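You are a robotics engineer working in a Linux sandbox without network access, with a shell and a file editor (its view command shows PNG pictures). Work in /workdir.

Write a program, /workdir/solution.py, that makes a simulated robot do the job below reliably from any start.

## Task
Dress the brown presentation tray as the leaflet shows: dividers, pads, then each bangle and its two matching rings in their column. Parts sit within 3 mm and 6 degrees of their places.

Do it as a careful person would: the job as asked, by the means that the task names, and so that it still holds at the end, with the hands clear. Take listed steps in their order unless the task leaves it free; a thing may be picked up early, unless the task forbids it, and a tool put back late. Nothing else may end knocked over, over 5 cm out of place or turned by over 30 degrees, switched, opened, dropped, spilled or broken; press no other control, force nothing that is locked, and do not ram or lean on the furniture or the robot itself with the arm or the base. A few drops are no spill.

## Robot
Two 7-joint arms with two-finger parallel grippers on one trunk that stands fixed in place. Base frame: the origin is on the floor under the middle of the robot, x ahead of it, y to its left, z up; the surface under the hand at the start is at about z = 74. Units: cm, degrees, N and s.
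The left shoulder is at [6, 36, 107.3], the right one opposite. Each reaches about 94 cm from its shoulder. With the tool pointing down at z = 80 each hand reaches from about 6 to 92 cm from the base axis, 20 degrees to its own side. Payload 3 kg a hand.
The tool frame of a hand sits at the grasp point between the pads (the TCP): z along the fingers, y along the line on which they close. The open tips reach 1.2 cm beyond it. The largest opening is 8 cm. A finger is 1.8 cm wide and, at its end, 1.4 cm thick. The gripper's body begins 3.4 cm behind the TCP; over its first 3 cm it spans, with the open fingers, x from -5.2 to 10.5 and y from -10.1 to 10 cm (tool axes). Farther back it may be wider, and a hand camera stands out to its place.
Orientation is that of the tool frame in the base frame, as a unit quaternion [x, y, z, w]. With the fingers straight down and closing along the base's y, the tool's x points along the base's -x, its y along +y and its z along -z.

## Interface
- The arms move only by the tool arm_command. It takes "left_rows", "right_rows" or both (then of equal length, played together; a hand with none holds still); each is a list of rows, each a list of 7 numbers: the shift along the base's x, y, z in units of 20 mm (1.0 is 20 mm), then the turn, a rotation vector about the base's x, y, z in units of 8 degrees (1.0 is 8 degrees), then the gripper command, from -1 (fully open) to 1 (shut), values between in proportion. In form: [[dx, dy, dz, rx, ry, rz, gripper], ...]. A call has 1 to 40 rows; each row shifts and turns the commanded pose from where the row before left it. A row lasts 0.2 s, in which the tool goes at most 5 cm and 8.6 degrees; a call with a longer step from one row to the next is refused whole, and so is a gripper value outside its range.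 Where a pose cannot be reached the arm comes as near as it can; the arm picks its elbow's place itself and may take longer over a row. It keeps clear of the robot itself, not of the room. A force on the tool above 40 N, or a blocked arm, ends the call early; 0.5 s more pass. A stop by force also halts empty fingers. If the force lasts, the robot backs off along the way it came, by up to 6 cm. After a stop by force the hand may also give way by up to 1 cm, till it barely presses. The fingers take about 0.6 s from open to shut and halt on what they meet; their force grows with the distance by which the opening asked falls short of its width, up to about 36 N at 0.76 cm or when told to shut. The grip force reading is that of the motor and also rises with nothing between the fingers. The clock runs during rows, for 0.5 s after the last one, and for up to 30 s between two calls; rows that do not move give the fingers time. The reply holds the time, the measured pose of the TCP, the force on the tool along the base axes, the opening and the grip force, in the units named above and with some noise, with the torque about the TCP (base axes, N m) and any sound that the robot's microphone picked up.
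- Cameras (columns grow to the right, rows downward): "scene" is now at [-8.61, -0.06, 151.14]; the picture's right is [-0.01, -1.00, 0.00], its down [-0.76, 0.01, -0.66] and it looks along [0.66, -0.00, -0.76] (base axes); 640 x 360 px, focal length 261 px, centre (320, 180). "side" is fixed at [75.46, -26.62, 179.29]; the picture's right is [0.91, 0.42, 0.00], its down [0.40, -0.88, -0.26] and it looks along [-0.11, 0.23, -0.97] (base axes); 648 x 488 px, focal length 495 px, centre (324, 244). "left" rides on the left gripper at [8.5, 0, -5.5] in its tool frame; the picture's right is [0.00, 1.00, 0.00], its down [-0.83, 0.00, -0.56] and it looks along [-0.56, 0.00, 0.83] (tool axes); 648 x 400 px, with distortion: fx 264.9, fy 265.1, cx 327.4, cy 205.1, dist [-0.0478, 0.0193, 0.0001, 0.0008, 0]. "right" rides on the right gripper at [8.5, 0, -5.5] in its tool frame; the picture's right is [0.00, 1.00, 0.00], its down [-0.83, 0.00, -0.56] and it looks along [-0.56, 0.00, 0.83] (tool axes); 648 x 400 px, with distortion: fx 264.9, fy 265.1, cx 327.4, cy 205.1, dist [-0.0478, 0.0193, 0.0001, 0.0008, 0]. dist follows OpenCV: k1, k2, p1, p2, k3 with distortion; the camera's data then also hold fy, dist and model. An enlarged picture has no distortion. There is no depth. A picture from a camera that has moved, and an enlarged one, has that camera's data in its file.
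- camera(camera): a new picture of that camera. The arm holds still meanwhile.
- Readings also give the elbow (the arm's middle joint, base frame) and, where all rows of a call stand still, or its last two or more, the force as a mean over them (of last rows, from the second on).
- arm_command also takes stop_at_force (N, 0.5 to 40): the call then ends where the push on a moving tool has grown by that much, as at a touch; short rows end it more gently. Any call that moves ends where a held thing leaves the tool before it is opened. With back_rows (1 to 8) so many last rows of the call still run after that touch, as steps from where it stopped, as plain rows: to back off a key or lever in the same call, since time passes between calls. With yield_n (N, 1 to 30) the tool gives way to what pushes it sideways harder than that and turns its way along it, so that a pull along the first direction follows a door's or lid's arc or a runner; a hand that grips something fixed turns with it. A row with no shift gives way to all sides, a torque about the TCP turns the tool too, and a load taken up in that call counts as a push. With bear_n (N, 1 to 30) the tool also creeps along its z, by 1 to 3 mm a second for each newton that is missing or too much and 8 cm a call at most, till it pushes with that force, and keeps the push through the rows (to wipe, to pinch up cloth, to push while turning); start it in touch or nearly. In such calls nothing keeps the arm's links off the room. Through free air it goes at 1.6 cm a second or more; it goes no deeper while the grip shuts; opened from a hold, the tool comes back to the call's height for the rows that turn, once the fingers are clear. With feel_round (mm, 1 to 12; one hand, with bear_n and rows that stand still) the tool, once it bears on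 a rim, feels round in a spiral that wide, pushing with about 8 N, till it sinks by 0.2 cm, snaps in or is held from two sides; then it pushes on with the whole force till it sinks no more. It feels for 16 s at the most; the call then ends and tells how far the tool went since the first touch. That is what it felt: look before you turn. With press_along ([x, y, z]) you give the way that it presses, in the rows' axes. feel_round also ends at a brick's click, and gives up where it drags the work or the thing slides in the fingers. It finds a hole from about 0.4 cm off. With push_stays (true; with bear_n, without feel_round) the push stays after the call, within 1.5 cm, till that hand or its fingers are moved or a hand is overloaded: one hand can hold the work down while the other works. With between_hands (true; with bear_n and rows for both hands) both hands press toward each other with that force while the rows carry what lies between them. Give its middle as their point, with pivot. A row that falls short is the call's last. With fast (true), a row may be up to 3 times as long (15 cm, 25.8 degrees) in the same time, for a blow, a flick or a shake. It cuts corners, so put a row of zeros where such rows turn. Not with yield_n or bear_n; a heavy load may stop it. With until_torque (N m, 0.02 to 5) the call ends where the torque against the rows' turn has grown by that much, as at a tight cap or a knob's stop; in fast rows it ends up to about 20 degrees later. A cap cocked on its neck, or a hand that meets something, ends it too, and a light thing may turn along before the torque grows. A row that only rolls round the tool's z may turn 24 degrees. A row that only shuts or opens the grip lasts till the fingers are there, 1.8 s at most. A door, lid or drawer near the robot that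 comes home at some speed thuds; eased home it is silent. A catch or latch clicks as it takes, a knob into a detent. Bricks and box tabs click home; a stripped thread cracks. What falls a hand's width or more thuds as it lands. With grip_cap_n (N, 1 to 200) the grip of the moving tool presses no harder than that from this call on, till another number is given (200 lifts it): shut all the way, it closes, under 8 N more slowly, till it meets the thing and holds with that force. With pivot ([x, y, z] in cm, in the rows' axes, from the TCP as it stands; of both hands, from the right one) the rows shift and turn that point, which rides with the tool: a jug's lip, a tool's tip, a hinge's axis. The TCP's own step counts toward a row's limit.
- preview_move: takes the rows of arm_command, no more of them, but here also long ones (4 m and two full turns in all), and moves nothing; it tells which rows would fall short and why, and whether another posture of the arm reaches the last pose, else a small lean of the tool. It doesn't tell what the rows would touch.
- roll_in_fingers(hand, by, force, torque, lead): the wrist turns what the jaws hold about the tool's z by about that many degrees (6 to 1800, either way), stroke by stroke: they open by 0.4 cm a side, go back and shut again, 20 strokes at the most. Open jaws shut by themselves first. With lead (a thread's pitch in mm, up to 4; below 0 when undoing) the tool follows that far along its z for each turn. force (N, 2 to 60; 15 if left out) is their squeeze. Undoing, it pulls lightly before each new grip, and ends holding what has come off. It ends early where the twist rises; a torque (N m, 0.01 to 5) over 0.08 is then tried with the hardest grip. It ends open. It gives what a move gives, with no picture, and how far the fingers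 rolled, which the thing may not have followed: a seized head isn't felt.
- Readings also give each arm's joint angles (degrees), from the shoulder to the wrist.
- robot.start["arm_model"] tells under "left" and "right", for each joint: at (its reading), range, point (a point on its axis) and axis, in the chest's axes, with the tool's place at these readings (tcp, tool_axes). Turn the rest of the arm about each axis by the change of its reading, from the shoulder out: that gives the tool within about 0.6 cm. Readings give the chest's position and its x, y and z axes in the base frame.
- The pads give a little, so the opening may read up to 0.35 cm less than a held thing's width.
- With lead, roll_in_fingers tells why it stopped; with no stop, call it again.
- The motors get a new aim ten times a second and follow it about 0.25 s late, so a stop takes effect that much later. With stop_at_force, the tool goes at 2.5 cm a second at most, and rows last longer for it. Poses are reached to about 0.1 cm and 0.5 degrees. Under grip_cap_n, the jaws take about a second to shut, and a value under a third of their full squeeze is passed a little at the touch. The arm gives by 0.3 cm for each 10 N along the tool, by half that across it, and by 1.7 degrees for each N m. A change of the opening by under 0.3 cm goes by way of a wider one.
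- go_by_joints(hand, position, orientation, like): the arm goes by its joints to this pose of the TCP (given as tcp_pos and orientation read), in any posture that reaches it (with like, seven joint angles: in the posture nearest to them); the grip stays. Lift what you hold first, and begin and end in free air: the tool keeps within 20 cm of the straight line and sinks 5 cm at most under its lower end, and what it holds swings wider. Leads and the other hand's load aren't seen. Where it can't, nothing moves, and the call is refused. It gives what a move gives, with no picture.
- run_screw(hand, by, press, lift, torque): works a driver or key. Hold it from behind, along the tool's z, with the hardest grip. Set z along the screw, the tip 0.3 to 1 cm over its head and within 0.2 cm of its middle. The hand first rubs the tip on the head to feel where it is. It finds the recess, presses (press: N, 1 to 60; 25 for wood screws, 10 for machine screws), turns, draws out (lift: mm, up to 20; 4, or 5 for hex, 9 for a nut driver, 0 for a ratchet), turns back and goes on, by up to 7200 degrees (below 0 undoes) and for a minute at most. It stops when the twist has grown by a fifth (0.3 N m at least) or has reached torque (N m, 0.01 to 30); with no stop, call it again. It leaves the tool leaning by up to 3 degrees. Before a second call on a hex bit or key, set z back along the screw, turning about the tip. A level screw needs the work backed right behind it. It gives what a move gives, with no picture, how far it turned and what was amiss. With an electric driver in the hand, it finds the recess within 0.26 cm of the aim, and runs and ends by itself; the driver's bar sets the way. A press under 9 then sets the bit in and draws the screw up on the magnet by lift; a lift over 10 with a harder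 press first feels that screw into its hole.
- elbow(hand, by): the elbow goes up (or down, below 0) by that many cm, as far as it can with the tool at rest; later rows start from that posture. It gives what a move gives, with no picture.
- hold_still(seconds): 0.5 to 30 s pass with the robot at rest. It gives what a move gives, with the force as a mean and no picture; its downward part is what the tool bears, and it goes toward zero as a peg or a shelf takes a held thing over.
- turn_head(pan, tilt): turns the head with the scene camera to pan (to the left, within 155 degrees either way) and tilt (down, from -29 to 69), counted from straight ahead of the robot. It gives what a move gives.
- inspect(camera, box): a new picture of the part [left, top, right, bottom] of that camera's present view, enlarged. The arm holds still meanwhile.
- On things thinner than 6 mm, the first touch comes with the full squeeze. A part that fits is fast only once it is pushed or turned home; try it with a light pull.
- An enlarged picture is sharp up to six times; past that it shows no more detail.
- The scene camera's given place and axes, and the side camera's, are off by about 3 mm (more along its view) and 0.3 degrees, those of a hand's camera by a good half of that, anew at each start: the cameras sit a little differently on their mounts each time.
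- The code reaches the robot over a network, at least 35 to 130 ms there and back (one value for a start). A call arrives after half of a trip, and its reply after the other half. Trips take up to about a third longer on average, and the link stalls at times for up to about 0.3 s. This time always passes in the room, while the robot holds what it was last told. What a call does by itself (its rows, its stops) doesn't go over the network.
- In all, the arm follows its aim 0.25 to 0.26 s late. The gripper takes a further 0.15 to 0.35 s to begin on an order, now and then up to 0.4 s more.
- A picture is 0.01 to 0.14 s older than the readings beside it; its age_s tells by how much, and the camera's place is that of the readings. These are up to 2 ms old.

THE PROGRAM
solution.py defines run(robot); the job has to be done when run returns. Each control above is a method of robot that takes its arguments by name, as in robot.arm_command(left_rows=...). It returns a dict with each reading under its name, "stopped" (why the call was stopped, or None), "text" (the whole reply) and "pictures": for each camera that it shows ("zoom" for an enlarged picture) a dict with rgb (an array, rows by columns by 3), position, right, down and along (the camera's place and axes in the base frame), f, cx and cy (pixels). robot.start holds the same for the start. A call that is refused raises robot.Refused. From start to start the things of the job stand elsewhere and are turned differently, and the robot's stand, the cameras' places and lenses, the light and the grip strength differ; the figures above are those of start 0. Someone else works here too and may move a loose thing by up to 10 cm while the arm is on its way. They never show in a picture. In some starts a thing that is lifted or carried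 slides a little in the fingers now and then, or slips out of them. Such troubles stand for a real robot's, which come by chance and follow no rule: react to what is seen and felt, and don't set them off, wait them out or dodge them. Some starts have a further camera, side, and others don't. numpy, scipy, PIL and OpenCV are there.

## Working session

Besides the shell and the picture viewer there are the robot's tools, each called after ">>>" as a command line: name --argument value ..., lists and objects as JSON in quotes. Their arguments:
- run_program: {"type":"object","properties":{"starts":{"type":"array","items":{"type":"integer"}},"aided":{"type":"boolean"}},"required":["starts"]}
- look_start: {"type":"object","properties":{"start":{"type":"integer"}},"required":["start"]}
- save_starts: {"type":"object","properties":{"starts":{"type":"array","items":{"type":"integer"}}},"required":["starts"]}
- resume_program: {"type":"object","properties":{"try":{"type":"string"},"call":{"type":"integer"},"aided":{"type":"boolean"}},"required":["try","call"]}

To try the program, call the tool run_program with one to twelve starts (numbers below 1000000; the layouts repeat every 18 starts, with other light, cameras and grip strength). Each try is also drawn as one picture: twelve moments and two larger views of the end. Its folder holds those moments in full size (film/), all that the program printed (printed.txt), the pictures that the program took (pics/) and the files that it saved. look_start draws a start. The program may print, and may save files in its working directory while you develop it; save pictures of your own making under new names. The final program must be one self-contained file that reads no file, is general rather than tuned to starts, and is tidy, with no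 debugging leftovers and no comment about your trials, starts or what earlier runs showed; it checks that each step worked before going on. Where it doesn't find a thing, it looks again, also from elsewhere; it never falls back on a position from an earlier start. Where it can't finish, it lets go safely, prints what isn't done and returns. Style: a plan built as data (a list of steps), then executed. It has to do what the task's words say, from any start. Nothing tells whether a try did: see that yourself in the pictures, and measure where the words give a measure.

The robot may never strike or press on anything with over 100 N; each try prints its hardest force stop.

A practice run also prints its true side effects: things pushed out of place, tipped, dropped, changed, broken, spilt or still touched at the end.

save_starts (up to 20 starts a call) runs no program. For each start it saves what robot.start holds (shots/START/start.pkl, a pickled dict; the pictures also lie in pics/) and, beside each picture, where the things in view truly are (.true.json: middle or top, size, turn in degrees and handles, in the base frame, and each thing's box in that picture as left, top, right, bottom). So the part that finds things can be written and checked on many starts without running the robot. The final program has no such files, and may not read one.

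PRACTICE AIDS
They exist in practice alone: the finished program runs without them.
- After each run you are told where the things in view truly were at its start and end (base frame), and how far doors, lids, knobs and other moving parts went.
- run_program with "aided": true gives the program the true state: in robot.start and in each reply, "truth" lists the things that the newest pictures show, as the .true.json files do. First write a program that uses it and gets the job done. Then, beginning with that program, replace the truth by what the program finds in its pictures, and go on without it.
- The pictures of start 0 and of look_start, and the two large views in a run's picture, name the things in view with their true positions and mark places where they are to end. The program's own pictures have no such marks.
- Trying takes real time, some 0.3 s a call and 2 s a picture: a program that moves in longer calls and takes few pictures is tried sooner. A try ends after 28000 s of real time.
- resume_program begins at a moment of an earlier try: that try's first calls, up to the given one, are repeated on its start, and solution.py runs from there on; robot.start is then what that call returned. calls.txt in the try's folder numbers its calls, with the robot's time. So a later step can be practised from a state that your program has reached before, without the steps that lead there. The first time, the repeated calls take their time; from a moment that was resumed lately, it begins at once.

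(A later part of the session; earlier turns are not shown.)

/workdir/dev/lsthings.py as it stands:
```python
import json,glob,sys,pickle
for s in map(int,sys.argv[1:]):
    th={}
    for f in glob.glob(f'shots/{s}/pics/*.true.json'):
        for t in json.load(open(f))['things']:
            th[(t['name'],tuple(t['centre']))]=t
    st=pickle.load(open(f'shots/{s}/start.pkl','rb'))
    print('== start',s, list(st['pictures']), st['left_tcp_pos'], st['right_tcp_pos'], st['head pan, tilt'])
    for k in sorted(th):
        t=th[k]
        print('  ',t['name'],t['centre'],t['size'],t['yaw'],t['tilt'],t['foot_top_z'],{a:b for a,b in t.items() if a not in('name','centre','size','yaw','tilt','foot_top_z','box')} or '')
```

View /workdir/dev/m1.png

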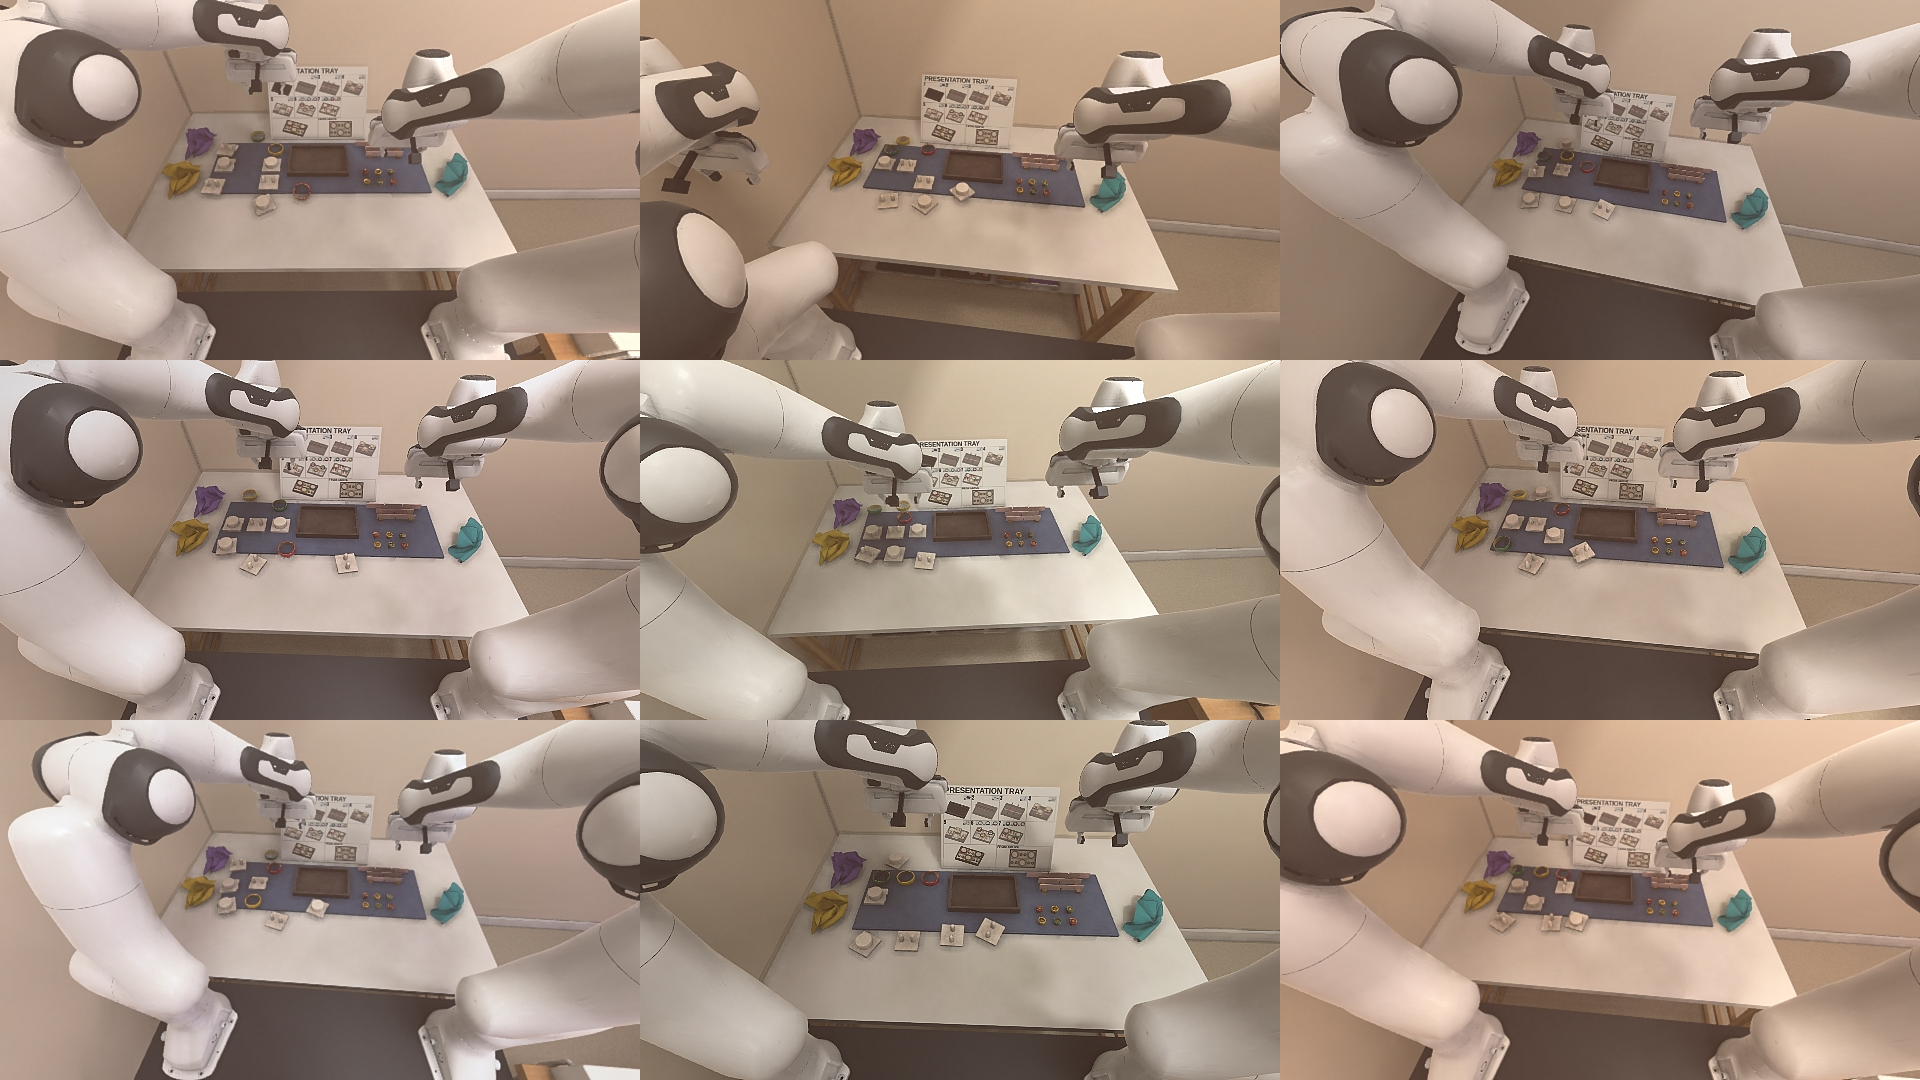

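View /workdir/dev/m2.png

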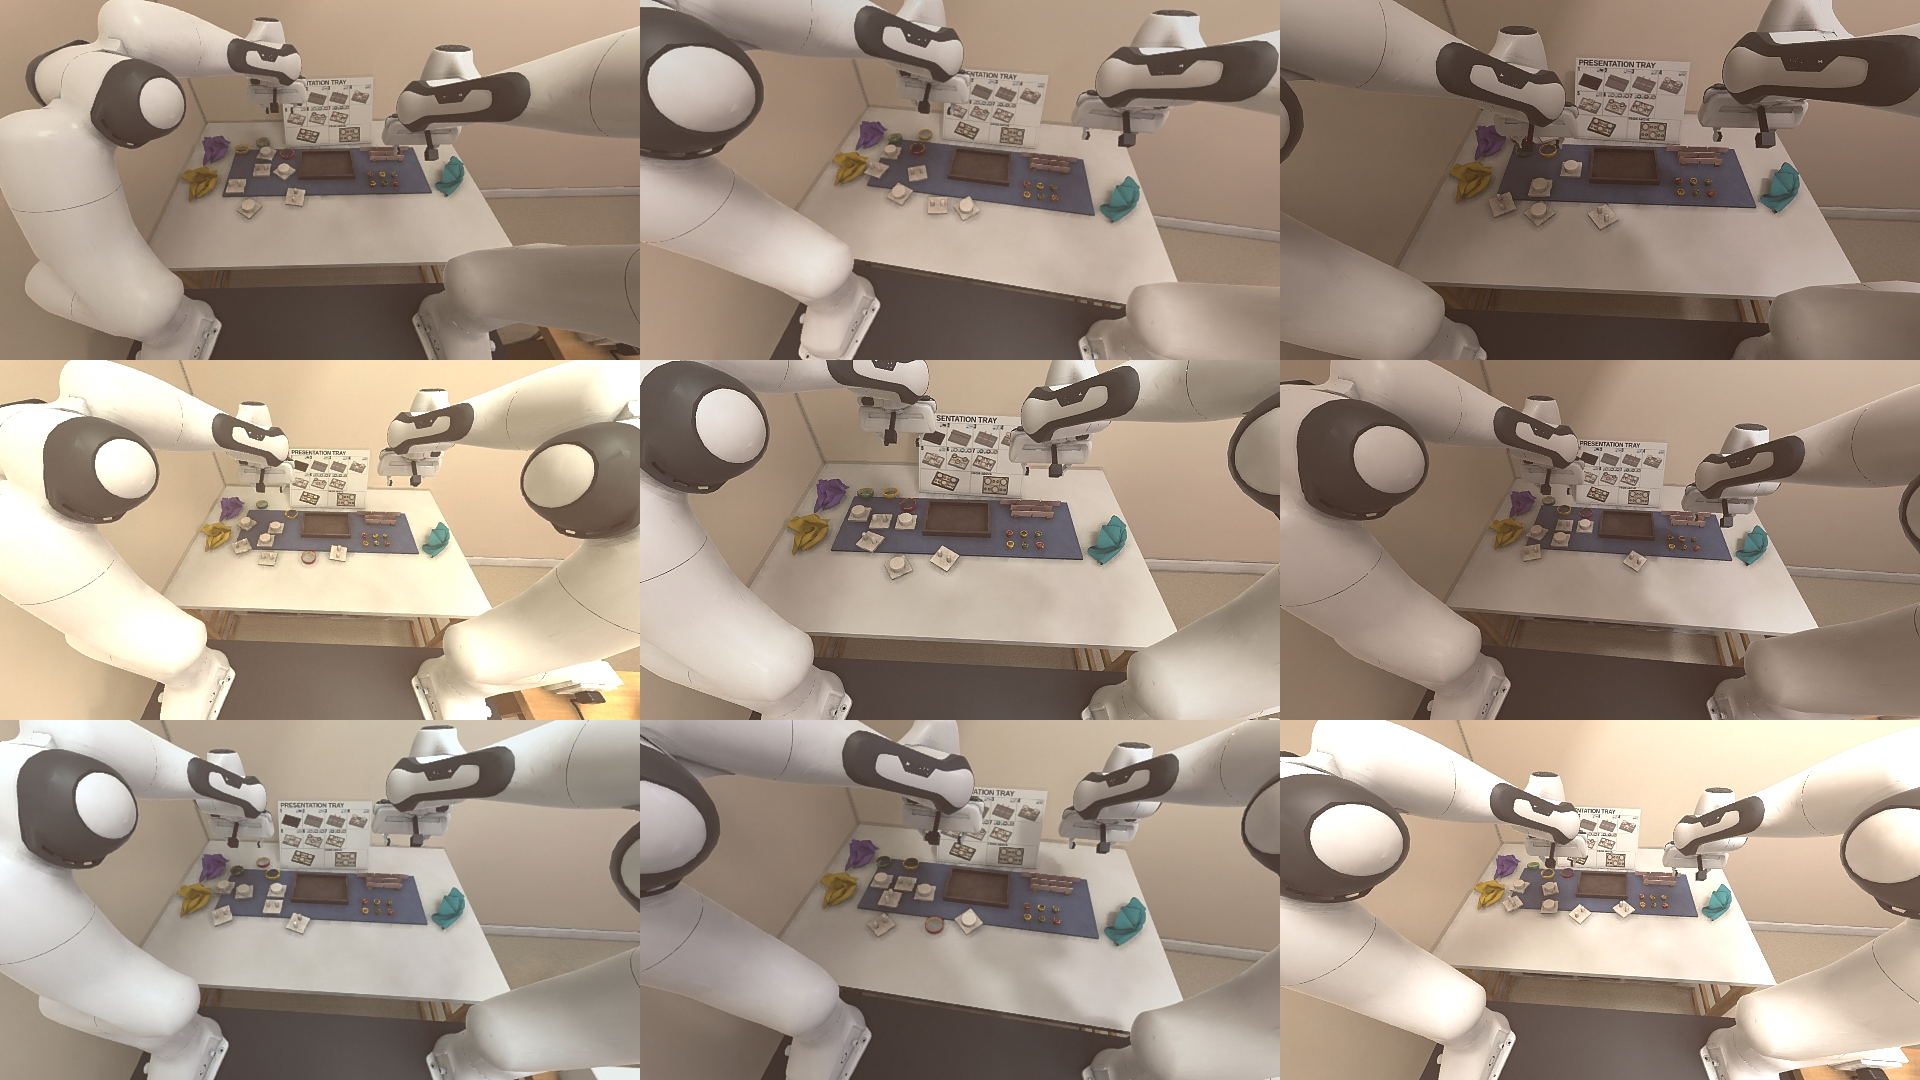

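```bash
cd /workdir; python3 dev/lsthings.py 6 7 8 9 10 11 12 13 14 15 16 17 | grep -v -e 'resin ring' -e short | cut -c1-110
cat > solution.py <<'E'
import numpy as np
from PIL import Image

def run(robot):
    print(robot.start.get('truth'))
    # hands out of the way
    r = robot.arm_command(left_rows=[[-1,1,0,0,0,0,-1]]*10, right_rows=[[0,-0.5,0,0,0,0,-1]]*10)
    print(r['text'])
    print(r.keys(), r['pictures'].keys())
    r = robot.camera(camera='scene')
    print(r['text'])
    for box in ([260,60,380,145],[265,65,320,105],[315,65,370,105],[265,95,320,125],[315,95,370,125],[265,112,320,142],[315,112,370,142],[275,135,360,185],[350,135,420,195],[195,125,320,220]):
        r = robot.inspect(camera='scene', box=box)
        print(r['text'], {k:(v if k!='rgb' else v.shape) for k,v in r['pictures']['zoom'].items()})
    for box in ([370,160,560,400],[275,175,400,320],[270,320,360,440],[215,280,290,365],[270,70,470,210]):
        r = robot.inspect(camera='side', box=box)
        print(r['text'])
E
```

```text
== start 6 ['scene', 'right', 'left', 'side'] [66.04, 17.83, 101.69] [55.96, -25.59, 101.83] [4.3, 50.8]
   bangle pad [46.7, 42.9, 76.6] [7.1, 7.1, 3.2] -70.0 0 [75.0, 78.2] 
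   bangle pad [48.2, 5.9, 76.6] [7.1, 7.1, 3.2] -19.0 0 [75.0, 78.2] 
   bangle pad [57.6, 45.2, 76.6] [7.1, 7.1, 3.2] 96.0 0 [75.0, 78.2] 
   green resin bangle [80.4, 31.7, 74.8] [6.6, 6.5, 1.6] -112.0 0 [74.0, 75.6] 
   long divider [71.9, -22.5, 76.5] [22.9, 0.3, 2.5] -90.0 0 [75.3, 77.8] 
   red resin bangle [69.9, 27.9, 75.8] [6.6, 6.5, 1.6] 2.0 0 [75.0, 76.6] 
   ring pad [41.4, 21.4, 76.0] [7.1, 7.1, 4.0] -106.0 0 [74.0, 78.0] 
   ring pad [60.0, 33.1, 77.0] [7.1, 7.1, 4.0] -90.0 0 [75.0, 79.0] 
   ring pad [70.9, 45.4, 77.0] [7.1, 7.1, 4.0] 104.0 0 [75.0, 79.0] 
   yellow resin bangle [49.7, 32.7, 75.8] [6.6, 6.5, 1.6] -157.0 0 [75.0, 76.6] 
== start 7 ['scene', 'right', 'left', 'side'] [57.76, 16.12, 107.61] [57.72, -34.43, 103.04] [2.6, 48.4]
   bangle pad [41.0, 31.8, 75.6] [7.1, 7.1, 3.2] -118.0 0 [74.0, 77.2] 
   bangle pad [60.0, 32.5, 76.6] [7.1, 7.1, 3.2] -90.0 0 [75.0, 78.2] 
   bangle pad [79.9, 29.2, 75.6] [7.1, 7.1, 3.2] 152.0 0 [74.0, 77.2] 
   green resin bangle [69.3, 32.5, 75.8] [6.6, 6.5, 1.6] -90.0 0 [75.0, 76.6] 
   long divider [71.9, -32.5, 76.5] [22.9, 0.3, 2.5] -90.0 0 [75.3, 77.8] 
   red resin bangle [69.3, 14.5, 75.8] [6.6, 6.5, 1.6] -90.0 0 [75.0, 76.6] 
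   ring pad [42.5, 18.8, 76.0] [7.1, 7.1, 4.0] 90.0 0 [74.0, 78.0] 
   ring pad [44.4, 5.0, 76.6] [7.1, 7.1, 4.0] -2.0 11 [74.0, 79.3] 
   ring pad [46.0, -6.9, 76.9] [7.1, 7.1, 4.0] -27.0 12 [74.0, 79.9] 
   yellow resin bangle [69.3, 23.5, 75.8] [6.6, 6.5, 1.6] -90.0 0 [75.0, 76.6] 
== start 8 ['scene', 'right', 'left', 'side'] [57.23, 21.27, 105.31] [52.52, -20.63, 98.88] [4.9, 47.5]
   bangle pad [48.7, 14.6, 76.2] [7.1, 7.1, 3.2] 166.0 9 [74.0, 78.4] 
   bangle pad [56.0, 33.1, 76.6] [7.1, 7.1, 3.2] -90.0 0 [75.0, 78.2] 
   bangle pad [65.0, 42.5, 76.6] [7.1, 7.1, 3.2] -90.0 0 [75.0, 78.2] 
   green resin bangle [75.3, 46.5, 75.8] [6.6, 6.5, 1.6] 85.0 0 [75.0, 76.6] 
   long divider [76.9, -22.5, 76.5] [22.9, 0.3, 2.5] -90.0 0 [75.3, 77.8] 
   red resin bangle [74.3, 24.5, 75.8] [6.6, 6.5, 1.6] -90.0 0 [75.0, 76.6] 
   ring pad [46.3, 43.0, 76.0] [7.1, 7.1, 4.0] -117.0 0 [74.0, 78.0] 
   ring pad [47.5, 24.1, 76.0] [7.1, 7.1, 4.0] 3.0 0 [74.0, 78.0] 
   ring pad [66.2, 22.4, 77.0] [7.1, 7.1, 4.0] 0.0 0 [75.0, 79.0] 
   yellow resin bangle [75.2, 34.9, 75.8] [6.6, 6.5, 1.6] -32.0 0 [75.0, 76.6] 
== start 9 ['scene', 'right', 'left', 'side'] [68.71, 12.47, 102.83] [44.45, -29.11, 103.87] [-1.1, 48.3]
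   bangle pad [45.6, 25.6, 75.6] [7.1, 7.1, 3.2] 55.0 0 [74.0, 77.2] 
   bangle pad [63.9, 13.4, 76.6] [7.1, 7.1, 3.2] 141.0 0 [75.0, 78.2] 
   bangle pad [75.3, 22.5, 76.6] [7.1, 7.1, 3.2] 165.0 0 [75.0, 78.2] 
   green resin bangle [84.5, 25.5, 74.8] [6.6, 6.5, 1.6] -176.0 0 [74.0, 75.6] 
   long divider [76.9, -32.5, 76.5] [22.9, 0.3, 2.5] -90.0 0 [75.3, 77.8] 
   red resin bangle [75.0, 12.9, 75.8] [6.6, 6.5, 1.6] -100.0 0 [75.0, 76.6] 
   ring pad [49.7, 8.1, 76.7] [7.1, 7.1, 4.0] 171.0 11 [74.0, 79.4] 
   ring pad [56.0, 32.5, 77.0] [7.1, 7.1, 4.0] -90.0 0 [75.0, 79.0] 
   ring pad [65.0, 23.1, 77.0] [7.1, 7.1, 4.0] -90.0 0 [75.0, 79.0] 
   yellow resin bangle [78.9, 34.4, 75.8] [6.6, 6.5, 1.6] -86.0 0 [75.0, 76.6] 
== start 10 ['scene', 'right', 'left', 'side'] [53.85, 19.54, 107.13] [48.57, -27.61, 107.29] [9.5, 49.8]
   bangle pad [41.7, 7.7, 76.1] [7.1, 7.1, 3.2] 130.0 6 [74.0, 78.2] 
   bangle pad [43.9, 33.1, 76.2] [7.1, 7.1, 3.2] -110.0 8 [74.0, 78.5] 
   bangle pad [64.5, 43.6, 76.6] [7.1, 7.1, 3.2] 0.0 0 [75.0, 78.2] 
   green resin bangle [74.2, 45.2, 75.6] [6.6, 6.5, 1.6] 30.0 15 [73.9, 77.3] 
   long divider [71.9, -22.5, 76.5] [22.9, 0.3, 2.5] -90.0 0 [75.3, 77.8] 
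   red resin bangle [68.4, 33.0, 75.8] [6.6, 6.5, 1.6] 27.0 0 [75.0, 76.6] 
   ring pad [41.7, 18.2, 76.0] [7.1, 7.1, 4.0] 101.0 0 [74.0, 78.0] 
   ring pad [54.0, 46.1, 77.0] [7.1, 7.1, 4.0] 76.0 0 [75.0, 79.0] 
   ring pad [54.8, 29.3, 77.0] [7.1, 7.1, 4.0] -68.0 0 [75.0, 79.0] 
   yellow resin bangle [79.5, 32.5, 74.8] [6.6, 6.5, 1.6] 154.0 0 [74.0, 75.6] 
== start 11 ['scene', 'right', 'left', 'side'] [49.99, 18.25, 100.48] [44.49, -28.43, 108.89] [2.8, 47.6]
   bangle pad [46.2, 21.8, 75.6] [7.1, 7.1, 3.2] 47.0 0 [74.0, 77.2] 
   bangle pad [56.0, 23.1, 76.6] [7.1, 7.1, 3.2] -90.0 0 [75.0, 78.2] 
   bangle pad [65.0, 13.7, 76.6] [7.1, 7.1, 3.2] -90.0 0 [75.0, 78.2] 
   green resin bangle [74.3, 32.5, 75.8] [6.6, 6.5, 1.6] -90.0 0 [75.0, 76.6] 
   long divider [76.9, -32.5, 76.5] [22.9, 0.3, 2.5] -90.0 0 [75.3, 77.8] 
   red resin bangle [83.2, 37.0, 74.8] [6.6, 6.5, 1.6] 97.0 0 [74.0, 75.6] 
   ring pad [45.8, 1.7, 76.0] [7.1, 7.1, 4.0] 36.0 0 [74.0, 78.0] 
   ring pad [48.6, 34.3, 76.6] [7.1, 7.1, 4.0] -151.0 8 [74.0, 79.2] 
   ring pad [84.3, 25.4, 76.5] [7.1, 7.1, 4.0] 120.0 9 [74.0, 79.0] 
   yellow resin bangle [74.3, 23.5, 75.8] [6.6, 6.5, 1.6] -90.0 0 [75.0, 76.6] 
== start 12 ['scene', 'right', 'left', 'side'] [61.07, 21.75, 104.34] [61.61, -27.18, 107.9] [2.4, 46.6]
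   bangle pad [61.0, 28.1, 76.6] [7.1, 7.1, 3.2] -90.0 0 [75.0, 78.2] 
   bangle pad [69.4, 24.9, 76.6] [7.1, 7.1, 3.2] 0.0 0 [75.0, 78.2] 
   bangle pad [72.2, 40.3, 76.6] [7.1, 7.1, 3.2] 149.0 0 [75.0, 78.2] 
   green resin bangle [89.2, 36.3, 74.8] [6.6, 6.5, 1.6] -99.0 0 [74.0, 75.6] 
   long divider [81.9, -27.5, 76.5] [22.9, 0.3, 2.5] -90.0 0 [75.3, 77.8] 
   red resin bangle [52.2, 7.4, 74.8] [6.6, 6.5, 1.6] 14.0 0 [74.0, 75.6] 
   ring pad [51.1, 25.4, 76.0] [7.1, 7.1, 4.0] -95.0 0 [74.0, 78.0] 
   ring pad [54.5, -5.8, 76.7] [7.1, 7.1, 4.0] -9.0 10 [74.0, 79.3] 
   ring pad [57.2, 38.7, 77.0] [7.1, 7.1, 4.0] -58.0 0 [75.0, 79.0] 
   yellow resin bangle [80.4, 18.4, 75.8] [6.6, 6.5, 1.6] -131.0 0 [75.0, 76.6] 
== start 13 ['scene', 'right', 'left', 'side'] [64.97, 20.18, 108.02] [58.62, -19.26, 103.81] [3.1, 49.1]
   bangle pad [45.5, 23.1, 75.6] [7.1, 7.1, 3.2] 32.0 0 [74.0, 77.2] 
   bangle pad [65.0, 23.7, 76.6] [7.1, 7.1, 3.2] -90.0 0 [75.0, 78.2] 
   bangle pad [68.4, 41.9, 76.6] [7.1, 7.1, 3.2] 180.0 0 [75.0, 78.2] 
   green resin bangle [80.9, 43.0, 75.5] [6.6, 6.5, 1.6] -115.0 13 [73.8, 77.3] 
   long divider [76.9, -22.5, 76.5] [22.9, 0.3, 2.5] -90.0 0 [75.3, 77.8] 
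   red resin bangle [74.3, 24.5, 75.8] [6.6, 6.5, 1.6] -90.0 0 [75.0, 76.6] 
   ring pad [49.0, 8.3, 76.7] [7.1, 7.1, 4.0] 58.0 8 [74.0, 79.3] 
   ring pad [55.2, 34.5, 77.0] [7.1, 7.1, 4.0] 67.0 0 [75.0, 79.0] 
   ring pad [65.0, 33.1, 77.0] [7.1, 7.1, 4.0] -90.0 0 [75.0, 79.0] 
   yellow resin bangle [81.6, 33.1, 75.4] [6.6, 6.5, 1.6] 100.0 11 [73.9, 76.9] 
== start 14 ['scene', 'right', 'left', 'side'] [58.91, 21.28, 102.72] [51.79, -29.55, 100.15] [4.7, 46.7]
   bangle pad [61.0, 23.1, 76.6] [7.1, 7.1, 3.2] -90.0 0 [75.0, 78.2] 
   bangle pad [64.4, 34.2, 76.6] [7.1, 7.1, 3.2] -19.0 0 [75.0, 78.2] 
   bangle pad [70.0, 13.7, 76.6] [7.1, 7.1, 3.2] -90.0 0 [75.0, 78.2] 
   green resin bangle [88.1, 34.6, 74.8] [6.6, 6.5, 1.6] -133.0 0 [74.0, 75.6] 
   long divider [81.9, -32.5, 76.5] [22.9, 0.3, 2.5] -90.0 0 [75.3, 77.8] 
   red resin bangle [79.3, 14.5, 75.8] [6.6, 6.5, 1.6] -90.0 0 [75.0, 76.6] 
   ring pad [52.4, -8.4, 76.5] [7.1, 7.1, 4.0] 56.0 7 [74.0, 79.1] 
   ring pad [53.3, 33.6, 76.6] [7.1, 7.1, 4.0] 106.0 8 [74.0, 79.1] 
   ring pad [70.0, 23.1, 77.0] [7.1, 7.1, 4.0] -90.0 0 [75.0, 79.0] 
   yellow resin bangle [80.5, 25.2, 75.8] [6.6, 6.5, 1.6] 87.0 0 [75.0, 76.6] 
== start 15 ['scene', 'right', 'left', 'side'] [61.19, 30.23, 102.15] [54.39, -20.21, 109.43] [3.1, 47.4]
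   bangle pad [63.4, 37.6, 76.6] [7.1, 7.1, 3.2] -78.0 0 [75.0, 78.2] 
   bangle pad [65.0, 23.7, 76.6] [7.1, 7.1, 3.2] -90.0 0 [75.0, 78.2] 
   bangle pad [65.5, 46.8, 76.6] [7.1, 7.1, 3.2] -90.0 0 [75.0, 78.2] 
   green resin bangle [76.8, 44.7, 75.8] [6.6, 6.5, 1.6] -2.0 0 [75.0, 76.6] 
   long divider [76.9, -22.5, 76.5] [22.9, 0.3, 2.5] -90.0 0 [75.3, 77.8] 
   red resin bangle [84.9, 34.3, 74.8] [6.6, 6.5, 1.6] -180.0 0 [74.0, 75.6] 
   ring pad [48.3, 12.6, 76.6] [7.1, 7.1, 4.0] -19.0 8 [74.0, 79.2] 
   ring pad [50.1, 43.0, 76.8] [7.1, 7.1, 4.0] 117.0 10 [74.0, 79.6] 
   ring pad [56.0, 23.7, 77.0] [7.1, 7.1, 4.0] -90.0 0 [75.0, 79.0] 
   yellow resin bangle [75.3, 27.5, 75.8] [6.6, 6.5, 1.6] -150.0 0 [75.0, 76.6] 
== start 16 ['scene', 'right', 'left', 'side'] [49.7, 14.65, 106.88] [61.97, -27.47, 99.75] [9.0, 49.0]
   bangle pad [45.9, 6.4, 76.5] [7.1, 7.1, 3.2] 133.0 11 [74.0, 79.0] 
   bangle pad [56.7, 24.4, 76.6] [7.1, 7.1, 3.2] -86.0 0 [75.0, 78.2] 
   bangle pad [60.0, 42.5, 76.6] [7.1, 7.1, 3.2] -90.0 0 [75.0, 78.2] 
   green resin bangle [70.7, 45.6, 75.8] [6.6, 6.5, 1.6] -111.0 0 [75.0, 76.6] 
   long divider [71.9, -22.5, 76.5] [22.9, 0.3, 2.5] -90.0 0 [75.3, 77.8] 
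   red resin bangle [43.1, 17.9, 74.8] [6.6, 6.5, 1.6] 22.0 0 [74.0, 75.6] 
   ring pad [40.6, 36.1, 76.0] [7.1, 7.1, 4.0] -38.0 0 [74.0, 78.0] 
   ring pad [51.6, 36.4, 77.0] [7.1, 7.1, 4.0] -2.0 0 [75.0, 79.0] 
   ring pad [60.0, 33.1, 77.0] [7.1, 7.1, 4.0] -90.0 0 [75.0, 79.0] 
   yellow resin bangle [71.5, 33.9, 75.8] [6.6, 6.5, 1.6] 33.0 0 [75.0, 76.6] 
== start 17 ['scene', 'right', 'left', 'side'] [54.24, 19.04, 102.64] [55.34, -26.38, 99.31] [4.0, 46.5]
   bangle pad [57.0, 27.6, 76.6] [7.1, 7.1, 3.2] 5.0 0 [75.0, 78.2] 
   bangle pad [68.5, 29.8, 76.6] [7.1, 7.1, 3.2] -69.0 0 [75.0, 78.2] 
   bangle pad [69.2, 45.0, 76.6] [7.1, 7.1, 3.2] -104.0 0 [75.0, 78.2] 
   green resin bangle [85.7, 42.8, 75.5] [6.6, 6.5, 1.6] -110.0 14 [73.8, 77.3] 
   long divider [81.9, -22.5, 76.5] [22.9, 0.3, 2.5] -90.0 0 [75.3, 77.8] 
   red resin bangle [80.6, 23.6, 75.8] [6.6, 6.5, 1.6] -50.0 0 [75.0, 76.6] 
   ring pad [53.9, 13.7, 76.7] [7.1, 7.1, 4.0] -38.0 8 [74.0, 79.3] 
   ring pad [57.9, -5.2, 77.0] [7.1, 7.1, 4.0] -136.0 0 [75.0, 79.0] 
   ring pad [58.0, 44.7, 77.0] [7.1, 7.1, 4.0] 42.0 0 [75.0, 79.0] 
   yellow resin bangle [79.3, 33.5, 75.8] [6.6, 6.5, 1.6] -90.0 0 [75.0, 76.6] 
```

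>>> run_program --starts '[0]' --aided true

```text
start 0: the program ran to its end; ended at 4 s after 17 calls; force stops 0; side effects: none; picture: runs/002_start0/film.png
truly, at the start (base frame, cm): long divider middle [76.9, -27.5, 76.5], turned -90.0 degrees; short divider middle [70.5, -27.5, 76.5], turned -90.0 degrees; short divider middle [73.7, -27.5, 76.5], turned -90.0 degrees; bangle pad middle [46.3, 19.7, 75.6], turned -151.0 degrees; red resin bangle middle [51.2, 6.0, 75.7], turned 93.0 degrees; ring pad middle [54.1, 39.3, 77.0], turned -95.0 degrees; yellow resin ring middle [60.5, -23.5, 76.4], turned -90.0 degrees; yellow resin ring middle [55.5, -18.5, 76.4], turned -90.0 degrees; bangle pad middle [65.0, 18.7, 76.6], turned -90.0 degrees; green resin bangle middle [84.0, 27.2, 74.8], turned -154.0 degrees; ring pad middle [74.3, 38.7, 77.0], turned 79.0 degrees; red resin ring middle [55.5, -28.5, 76.4], turned -90.0 degrees; red resin ring middle [60.5, -18.5, 76.4], turned -90.0 degrees; bangle pad middle [65.0, 37.5, 76.6], turned -90.0 degrees; yellow resin bangle middle [74.0, 17.9, 75.8], turned 69.0 degrees; ring pad middle [56.0, 18.7, 77.0], turned -90.0 degrees
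truly, at the end (base frame, cm): long divider middle [76.9, -27.5, 76.5], turned -90.0 degrees; short divider middle [70.5, -27.5, 76.5], turned -90.0 degrees; short divider middle [73.7, -27.5, 76.5], turned -90.0 degrees; bangle pad middle [46.3, 19.7, 75.6], turned -151.0 degrees; red resin bangle middle [51.2, 6.0, 75.7], turned 93.0 degrees; ring pad middle [54.1, 39.3, 77.0], turned -95.0 degrees; yellow resin ring middle [60.5, -23.5, 76.4], turned -90.0 degrees; yellow resin ring middle [55.5, -18.5, 76.4], turned -90.0 degrees; bangle pad middle [65.0, 18.7, 76.6], turned -90.0 degrees; green resin bangle middle [84.0, 27.2, 74.8], turned -154.0 degrees; ring pad middle [74.3, 38.7, 77.0], turned 79.0 degrees; red resin ring middle [55.5, -28.5, 76.4], turned -90.0 degrees; red resin ring middle [60.5, -18.5, 76.4], turned -90.0 degrees; bangle pad middle [65.0, 37.5, 76.6], turned -90.0 degrees; yellow resin bangle middle [74.0, 17.9, 75.8], turned 69.0 degrees; ring pad middle [56.0, 18.7, 77.0], turned -90.0 degrees
5.0, 'age_s': 0.086, 'rgb': (360, 640, 3)}
11.64 times; it has an f, cx and cy of its own {'position': array([-8.6100e+00, -6.0000e-02,  1.5114e+02]), 'right': array([-0.0071, -1.    ,  0.    ]), 'down': array([-0.7552,  0.0054, -0.6555]), 'along': array([ 0.6555, -0.0047, -0.7552]), 'f': 3032.1, 'cx': 640.0, 'cy': 994.5, 'age_s': 0.089, 'rgb': (360, 640, 3)}
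11.64 times; it has an f, cx and cy of its own {'position': array([-8.6100e+00, -6.0000e-02,  1.5114e+02]), 'right': array([-0.0071, -1.    ,  0.    ]), 'down': array([-0.7551,  0.0054, -0.6555]), 'along': array([ 0.6555, -0.0047, -0.7552]), 'f': 3032.1, 'cx': 58.2, 'cy': 994.5, 'age_s': 0.073, 'rgb': (360, 640, 3)}
11.64 times; it has an f, cx and cy of its own {'position': array([-8.6100e+00, -6.0000e-02,  1.5114e+02]), 'right': array([-0.0071, -1.    ,  0.    ]), 'down': array([-0.7552,  0.0054, -0.6555]), 'along': array([ 0.6555, -0.0047, -0.7552]), 'f': 3032.1, 'cx': 640.0, 'cy': 796.7, 'age_s': 0.089, 'rgb': (360, 640, 3)}
11.64 times; it has an f, cx and cy of its own {'position': array([-8.6100e+00, -6.0000e-02,  1.5114e+02]), 'right': array([-0.0071, -1.    ,  0.    ]), 'down': array([-0.7552,  0.0054, -0.6555]), 'along': array([ 0.6555, -0.0047, -0.7552]), 'f': 3032.1, 'cx': 58.2, 'cy': 796.7, 'age_s': 0.083, 'rgb': (360, 640, 3)}
7.20 times; it has an f, cx and cy of its own {'position': array([-8.6100e+00, -6.0000e-02,  1.5114e+02]), 'right': array([-0.0071, -1.    ,  0.    ]), 'down': array([-0.7551,  0.0054, -0.6555]), 'along': array([ 0.6555, -0.0047, -0.7552]), 'f': 1876.1, 'cx': 338.0, 'cy': 324.0, 'age_s': 0.086, 'rgb': (360, 640, 3)}
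6.00 times; it has an f, cx and cy of its own {'position': array([-8.6100e+00, -6.0000e-02,  1.5114e+02]), 'right': array([-0.0071, -1.    ,  0.    ]), 'down': array([-0.7551,  0.0054, -0.6555]), 'along': array([ 0.6555, -0.0047, -0.7552]), 'f': 1563.4, 'cx': -70.0, 'cy': 270.0, 'age_s': 0.069, 'rgb': (360, 640, 3)}
3.79 times; it has an f, cx and cy of its own {'position': array([-8.6100e+00, -6.0000e-02,  1.5114e+02]), 'right': array([-0.0072, -1.    ,  0.    ]), 'down': array([-0.7551,  0.0054, -0.6555]), 'along': array([ 0.6555, -0.0047, -0.7552]), 'f': 987.4, 'cx': 556.8, 'cy': 208.4, 'age_s': 0.083, 'rgb': (360, 640, 3)}
2.03 times; it has an f, cx and cy of its own
3.37 times; it has an f, cx and cy of its own
4.07 times; it has an f, cx and cy of its own
5.74 times; it has an f, cx and cy of its own
3.24 times; it has an f, cx and cy of its own
```

```bash
cd /workdir; ls runs/002_start0 runs/002_start0/*/; cat runs/002_start0/calls.txt; head -c 6000 runs/002_start0/printed.txt
```

```text
runs/002_start0:
calls.txt
film
film.png
pics
printed.txt
solution.py

runs/002_start0/film/:
00_0s.png
01_0s.png
02_0s.png
03_3s.png
04_3s.png
05_3s.png
06_3s.png
07_3s.png
08_3s.png
09_4s.png
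10_4s.png
11_4s.png

runs/002_start0/pics/:
000_left.json
000_left.png
000_right.json
000_right.png
000_scene.json
000_scene.png
000_side.json
000_side.png
002_scene.json
002_scene.png
003_zoom.json
003_zoom.png
004_zoom.json
004_zoom.png
005_zoom.json
005_zoom.png
006_zoom.json
006_zoom.png
007_zoom.json
007_zoom.png
008_zoom.json
008_zoom.png
009_zoom.json
009_zoom.png
010_zoom.json
010_zoom.png
011_zoom.json
011_zoom.png
012_zoom.json
012_zoom.png
013_zoom.json
013_zoom.png
014_zoom.json
014_zoom.png
015_zoom.json
015_zoom.png
016_zoom.json
016_zoom.png
017_zoom.json
017_zoom.png
1 2.6 s arm_command
2 2.6 s camera
3 2.7 s inspect
4 2.8 s inspect
5 2.9 s inspect
6 2.9 s inspect
7 3.1 s inspect
8 3.1 s inspect
9 3.2 s inspect
10 3.3 s inspect
11 3.3 s inspect
12 3.4 s inspect
13 3.5 s inspect
14 3.5 s inspect
15 3.6 s inspect
16 3.6 s inspect
17 3.7 s inspect
[{'name': 'long divider', 'centre': [76.9, -27.5, 76.5], 'size': [22.9, 0.3, 2.5], 'yaw': -90.0, 'tilt': 0, 'foot_top_z': [75.3, 77.8]}, {'name': 'short divider', 'centre': [70.5, -27.5, 76.5], 'size': [15.4, 0.3, 2.5], 'yaw': -90.0, 'tilt': 0, 'foot_top_z': [75.3, 77.8]}, {'name': 'short divider', 'centre': [73.7, -27.5, 76.5], 'size': [15.4, 0.3, 2.5], 'yaw': -90.0, 'tilt': 0, 'foot_top_z': [75.3, 77.8]}, {'name': 'bangle pad', 'centre': [46.3, 19.7, 75.6], 'size': [7.1, 7.1, 3.2], 'yaw': -151.0, 'tilt': 0, 'foot_top_z': [74.0, 77.2]}, {'name': 'red resin bangle', 'centre': [51.2, 6.0, 75.7], 'size': [6.6, 6.5, 1.6], 'yaw': 93.0, 'tilt': 17, 'foot_top_z': [74.0, 77.5]}, {'name': 'ring pad', 'centre': [54.1, 39.3, 77.0], 'size': [7.1, 7.1, 4.0], 'yaw': -95.0, 'tilt': 0, 'foot_top_z': [75.0, 79.0]}, {'name': 'yellow resin ring', 'centre': [60.5, -23.5, 76.4], 'size': [2.4, 2.4, 0.8], 'yaw': -90.0, 'tilt': 0, 'foot_top_z':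 [76.0, 76.8]}, {'name': 'yellow resin ring', 'centre': [55.5, -18.5, 76.4], 'size': [2.4, 2.4, 0.8], 'yaw': -90.0, 'tilt': 0, 'foot_top_z': [76.0, 76.8]}, {'name': 'bangle pad', 'centre': [65.0, 18.7, 76.6], 'size': [7.1, 7.1, 3.2], 'yaw': -90.0, 'tilt': 0, 'foot_top_z': [75.0, 78.2]}, {'name': 'green resin bangle', 'centre': [84.0, 27.2, 74.8], 'size': [6.6, 6.5, 1.6], 'yaw': -154.0, 'tilt': 0, 'foot_top_z': [74.0, 75.6]}, {'name': 'ring pad', 'centre': [74.3, 38.7, 77.0], 'size': [7.1, 7.1, 4.0], 'yaw': 79.0, 'tilt': 0, 'foot_top_z': [75.0, 79.0]}, {'name': 'red resin ring', 'centre': [55.5, -28.5, 76.4], 'size': [2.4, 2.4, 0.8], 'yaw': -90.0, 'tilt': 0, 'foot_top_z': [76.0, 76.8]}, {'name': 'red resin ring', 'centre': [60.5, -18.5, 76.4], 'size': [2.4, 2.4, 0.8], 'yaw': -90.0, 'tilt': 0, 'foot_top_z': [76.0, 76.8]}, {'name': 'bangle pad', 'centre': [65.0, 37.5, 76.6], 'size': [7.1, 7.1, 3.2], 'yaw': -90.0, 'tilt': 0, 'foot_top_z': [75.0, 78.2]}, {'name': 'yellow resin bangle', 'centre': [74.0, 17.9, 75.8], 'size': [6.6, 6.5, 1.6], 'yaw': 69.0, 'tilt': 0, 'foot_top_z': [75.0, 76.6]}, {'name': 'ring pad', 'centre': [56.0, 18.7, 77.0], 'size': [7.1, 7.1, 4.0], 'yaw': -90.0, 'tilt': 0, 'foot_top_z': [75.0, 79.0]}]
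time_s: 2.6
left_tcp_pos: [45.06, 36.28, 108.56]
left_orientation: [0.001, 1.0, -0.001, 0.001]
left_contact_force: [0.3, -0.6, -0.7]
left_moment: [0.02, 0.02, 0.02]
left_width: 8.01
left_grip_force: 0.0
left_joint angles: [4.7, -28.6, -4.7, 145.0, -2.4, 63.4, 1.5]
left_elbow: [-1.56, 37.24, 138.72]
right_tcp_pos: [46.57, -33.9, 99.5]
right_orientation: [0.0, 1.0, 0.001, 0.0]
right_contact_force: [0.3, 0.2, -0.2]
right_moment: [0.01, 0.01, -0.01]
right_width: 8.0
right_grip_force: 0.0
right_joint angles: [3.5, -18.5, -0.5, 150.7, -0.1, 47.8, 3.1]
right_elbow: [3.82, -36.13, 139.83]
left joints allow a turn about the tool's z of: [260.0, -170.0]
right joints allow a turn about the tool's z of: [120.0, -260.0]
chest position: [0.02, -0.03, 107.3]
chest axes: [[1.0, 0.0, -0.0001], [0.0, 1.0, 0.0001], [0.0001, -0.0001, 1.0]]
head pan, tilt: [-0.4, 49.0]
dict_keys(['stopped', 'text', 'time_s', 'left_tcp_pos', 'left_orientation', 'left_contact_force', 'left_moment', 'left_width', 'left_grip_force', 'left_joint angles', 'left_elbow', 'right_tcp_pos', 'right_orientation', 'right_contact_force', 'right_moment', 'right_width', 'right_grip_force', 'right_joint angles', 'right_elbow', "left joints allow a turn about the tool's z of", "right joints allow a turn about the tool's z of", 'chest position', 'chest axes', 'head pan, tilt', 'truth', 'pictures']) dict_keys([])
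taken
4.23 times; it has an f, cx and cy of its own {'position': array([-8.6300e+00, -5.0000e-02,  1.5114e+02]), 'right': array([-7.e-03, -1.e+00,  1.e-04]), 'down': array([-0.7551,  0.0053, -0.6556]), 'along': array([ 0.6556, -0.0047, -0.7551]), 'f': 1103.6, 'cx': 320.0, 'cy': 508.2, 'age_s': 0.079, 'rgb': (360, 640, 3)}
9.00 times; it has an f, cx and cy of its own {'position': array([-8.6200e+00, -6.0000e-02,  1.5114e+02]), 'right': array([-0.007, -1.   ,  0.   ]), 'down': array([-0.7551,  0.0053, -0.6555]), 'along': array([ 0.6555, -0.0046, -0.7552]), 'f': 2345.1, 'cx': 567.5, 'cy': 1035.0, 'age_s': 0.082, 'rgb': (360, 640, 3)}
9.00 times; it has an f, cx and cy of its own {'position': array([-8.6100e+00, -7.0000e-02,  1.5114e+02]), 'right': array([-0.0071, -1.    ,  0.    ]), 'down': array([-0.7552,  0.0054, -0.6555]), 'along': array([ 0.6555, -0.0046, -0.7552]), 'f': 2345.1, 'cx': 117.5, 'cy': 1035.0, 'age_s': 0.086, 'rgb': (360, 640, 3)}
11.64 times; it has an f, cx and cy of its own {'position': array([-8.6100e+00, -6.0000e-02,  1.5114e+02]), 'right': array([-0.0071, -1.    ,  0.    ]), 'down': array([-0.7552,  0.0054, -0.6555]), 'along': array([ 0.6555, -0.0047, -0.7552]), 'f': 3032.1, 'cx': 640.0, 'cy': 994.5, 'age_s': 0.089, 'rgb': (360, 640, 3)}
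11.64 times; it has an f, cx and cy of its own {'position': array([-8.6100e+00, -6.0000e-02,  1.5114e+02]), 'right': array([-0.0071, -1.    ,  0.    ]), 'down': array([-0.7551,  0.0054, -0.6555]), 'along': array([ 0.6555, -0.0047, -0.7552]), 'f': 3032.1, 'cx': 58.2, 'cy': 994.5, 'age_s': 0.073, 'rgb': (360, 640, 3)}
11.64 times; it has an f, cx and cy of its own {'position': array([-8.6100e+00, -6.0000e-02,  1.5114e+02]), 'right': array([-0.0071, -1.    ,  0.    ]), 'down': array([-0.7552,  0.0054, -0.6555]), 'along': array([ 0.6555, -0.0047, -0.7552]), 'f': 3032.1, 'cx': 640.0, 'cy': 796.7, 'age_s': 0.089, 'rgb': (360, 640, 3)}
11.64 times; it has an f, cx and cy of its own {'position': array([-8.6100e+00, -6.0000e-02,  1.5114e+02]), 'right': array([-0.0071, -1.    ,  0.    ]), 'down': array([-0.7552,  0.0054, -0.6555]), 'along': array([ 0.6555, -0.0047, -0.7552]), 'f': 3032.1, 'cx': 58.2, 'cy': 796.7, 'age_s': 0.083, 'rgb': (360, 640, 3)}
7.20 times; it has an f, cx and cy of its own {'position': array([-8.6100e+00, -6.0000e-02,  1.5114e+02]), 'right': array([-0.0071, -1.    ,  0.    ]), 'down': array([-0.7551,  0.0054, -0.6555]), 'along': array([ 0.6555,
```

View /workdir/runs/002_start0/film.png

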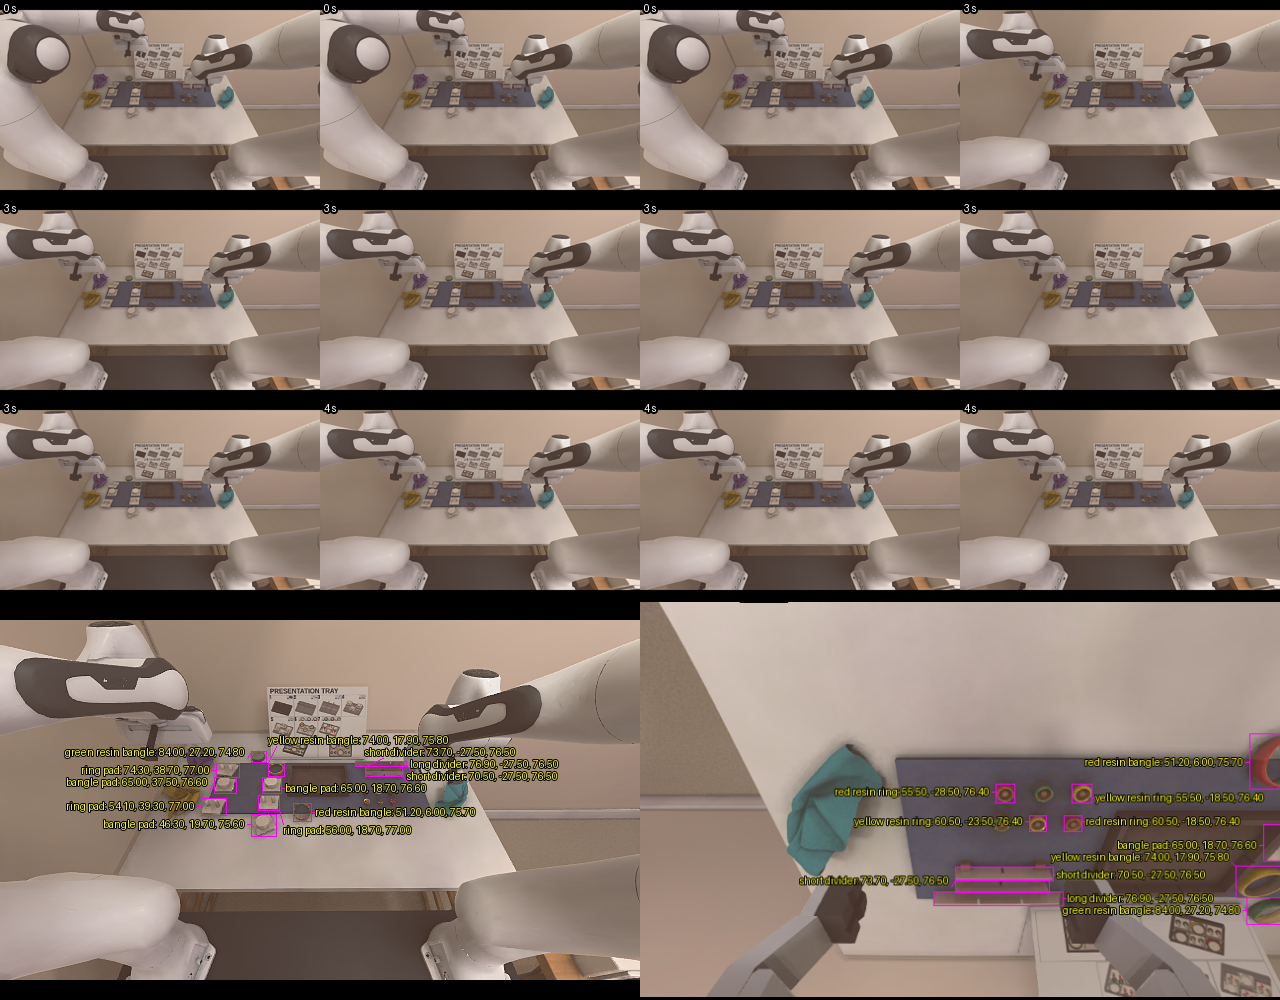

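```bash
cd /workdir; cat > dev/mont.py <<'E'
import sys
from PIL import Image
out=sys.argv[1]; cols=int(sys.argv[2]); fs=sys.argv[3:]
ims=[Image.open(f).convert('RGB') for f in fs]
w=max(i.width for i in ims); h=max(i.height for i in ims)
rows=(len(ims)+cols-1)//cols
W=Image.new('RGB',(w*cols,h*rows))
for k,i in enumerate(ims): W.paste(i,((k%cols)*w,(k//cols)*h))
W.save(out)
E
P=runs/002_start0/pics; python3 dev/mont.py dev/m1.png 2 $P/00{4,5,6,7,8,9}_zoom.png; python3 dev/mont.py dev/m2.png 3 $P/003_zoom.png $P/01{0,1,2,3,4,5,6,7}_zoom.png
```

```text
(no output)
```

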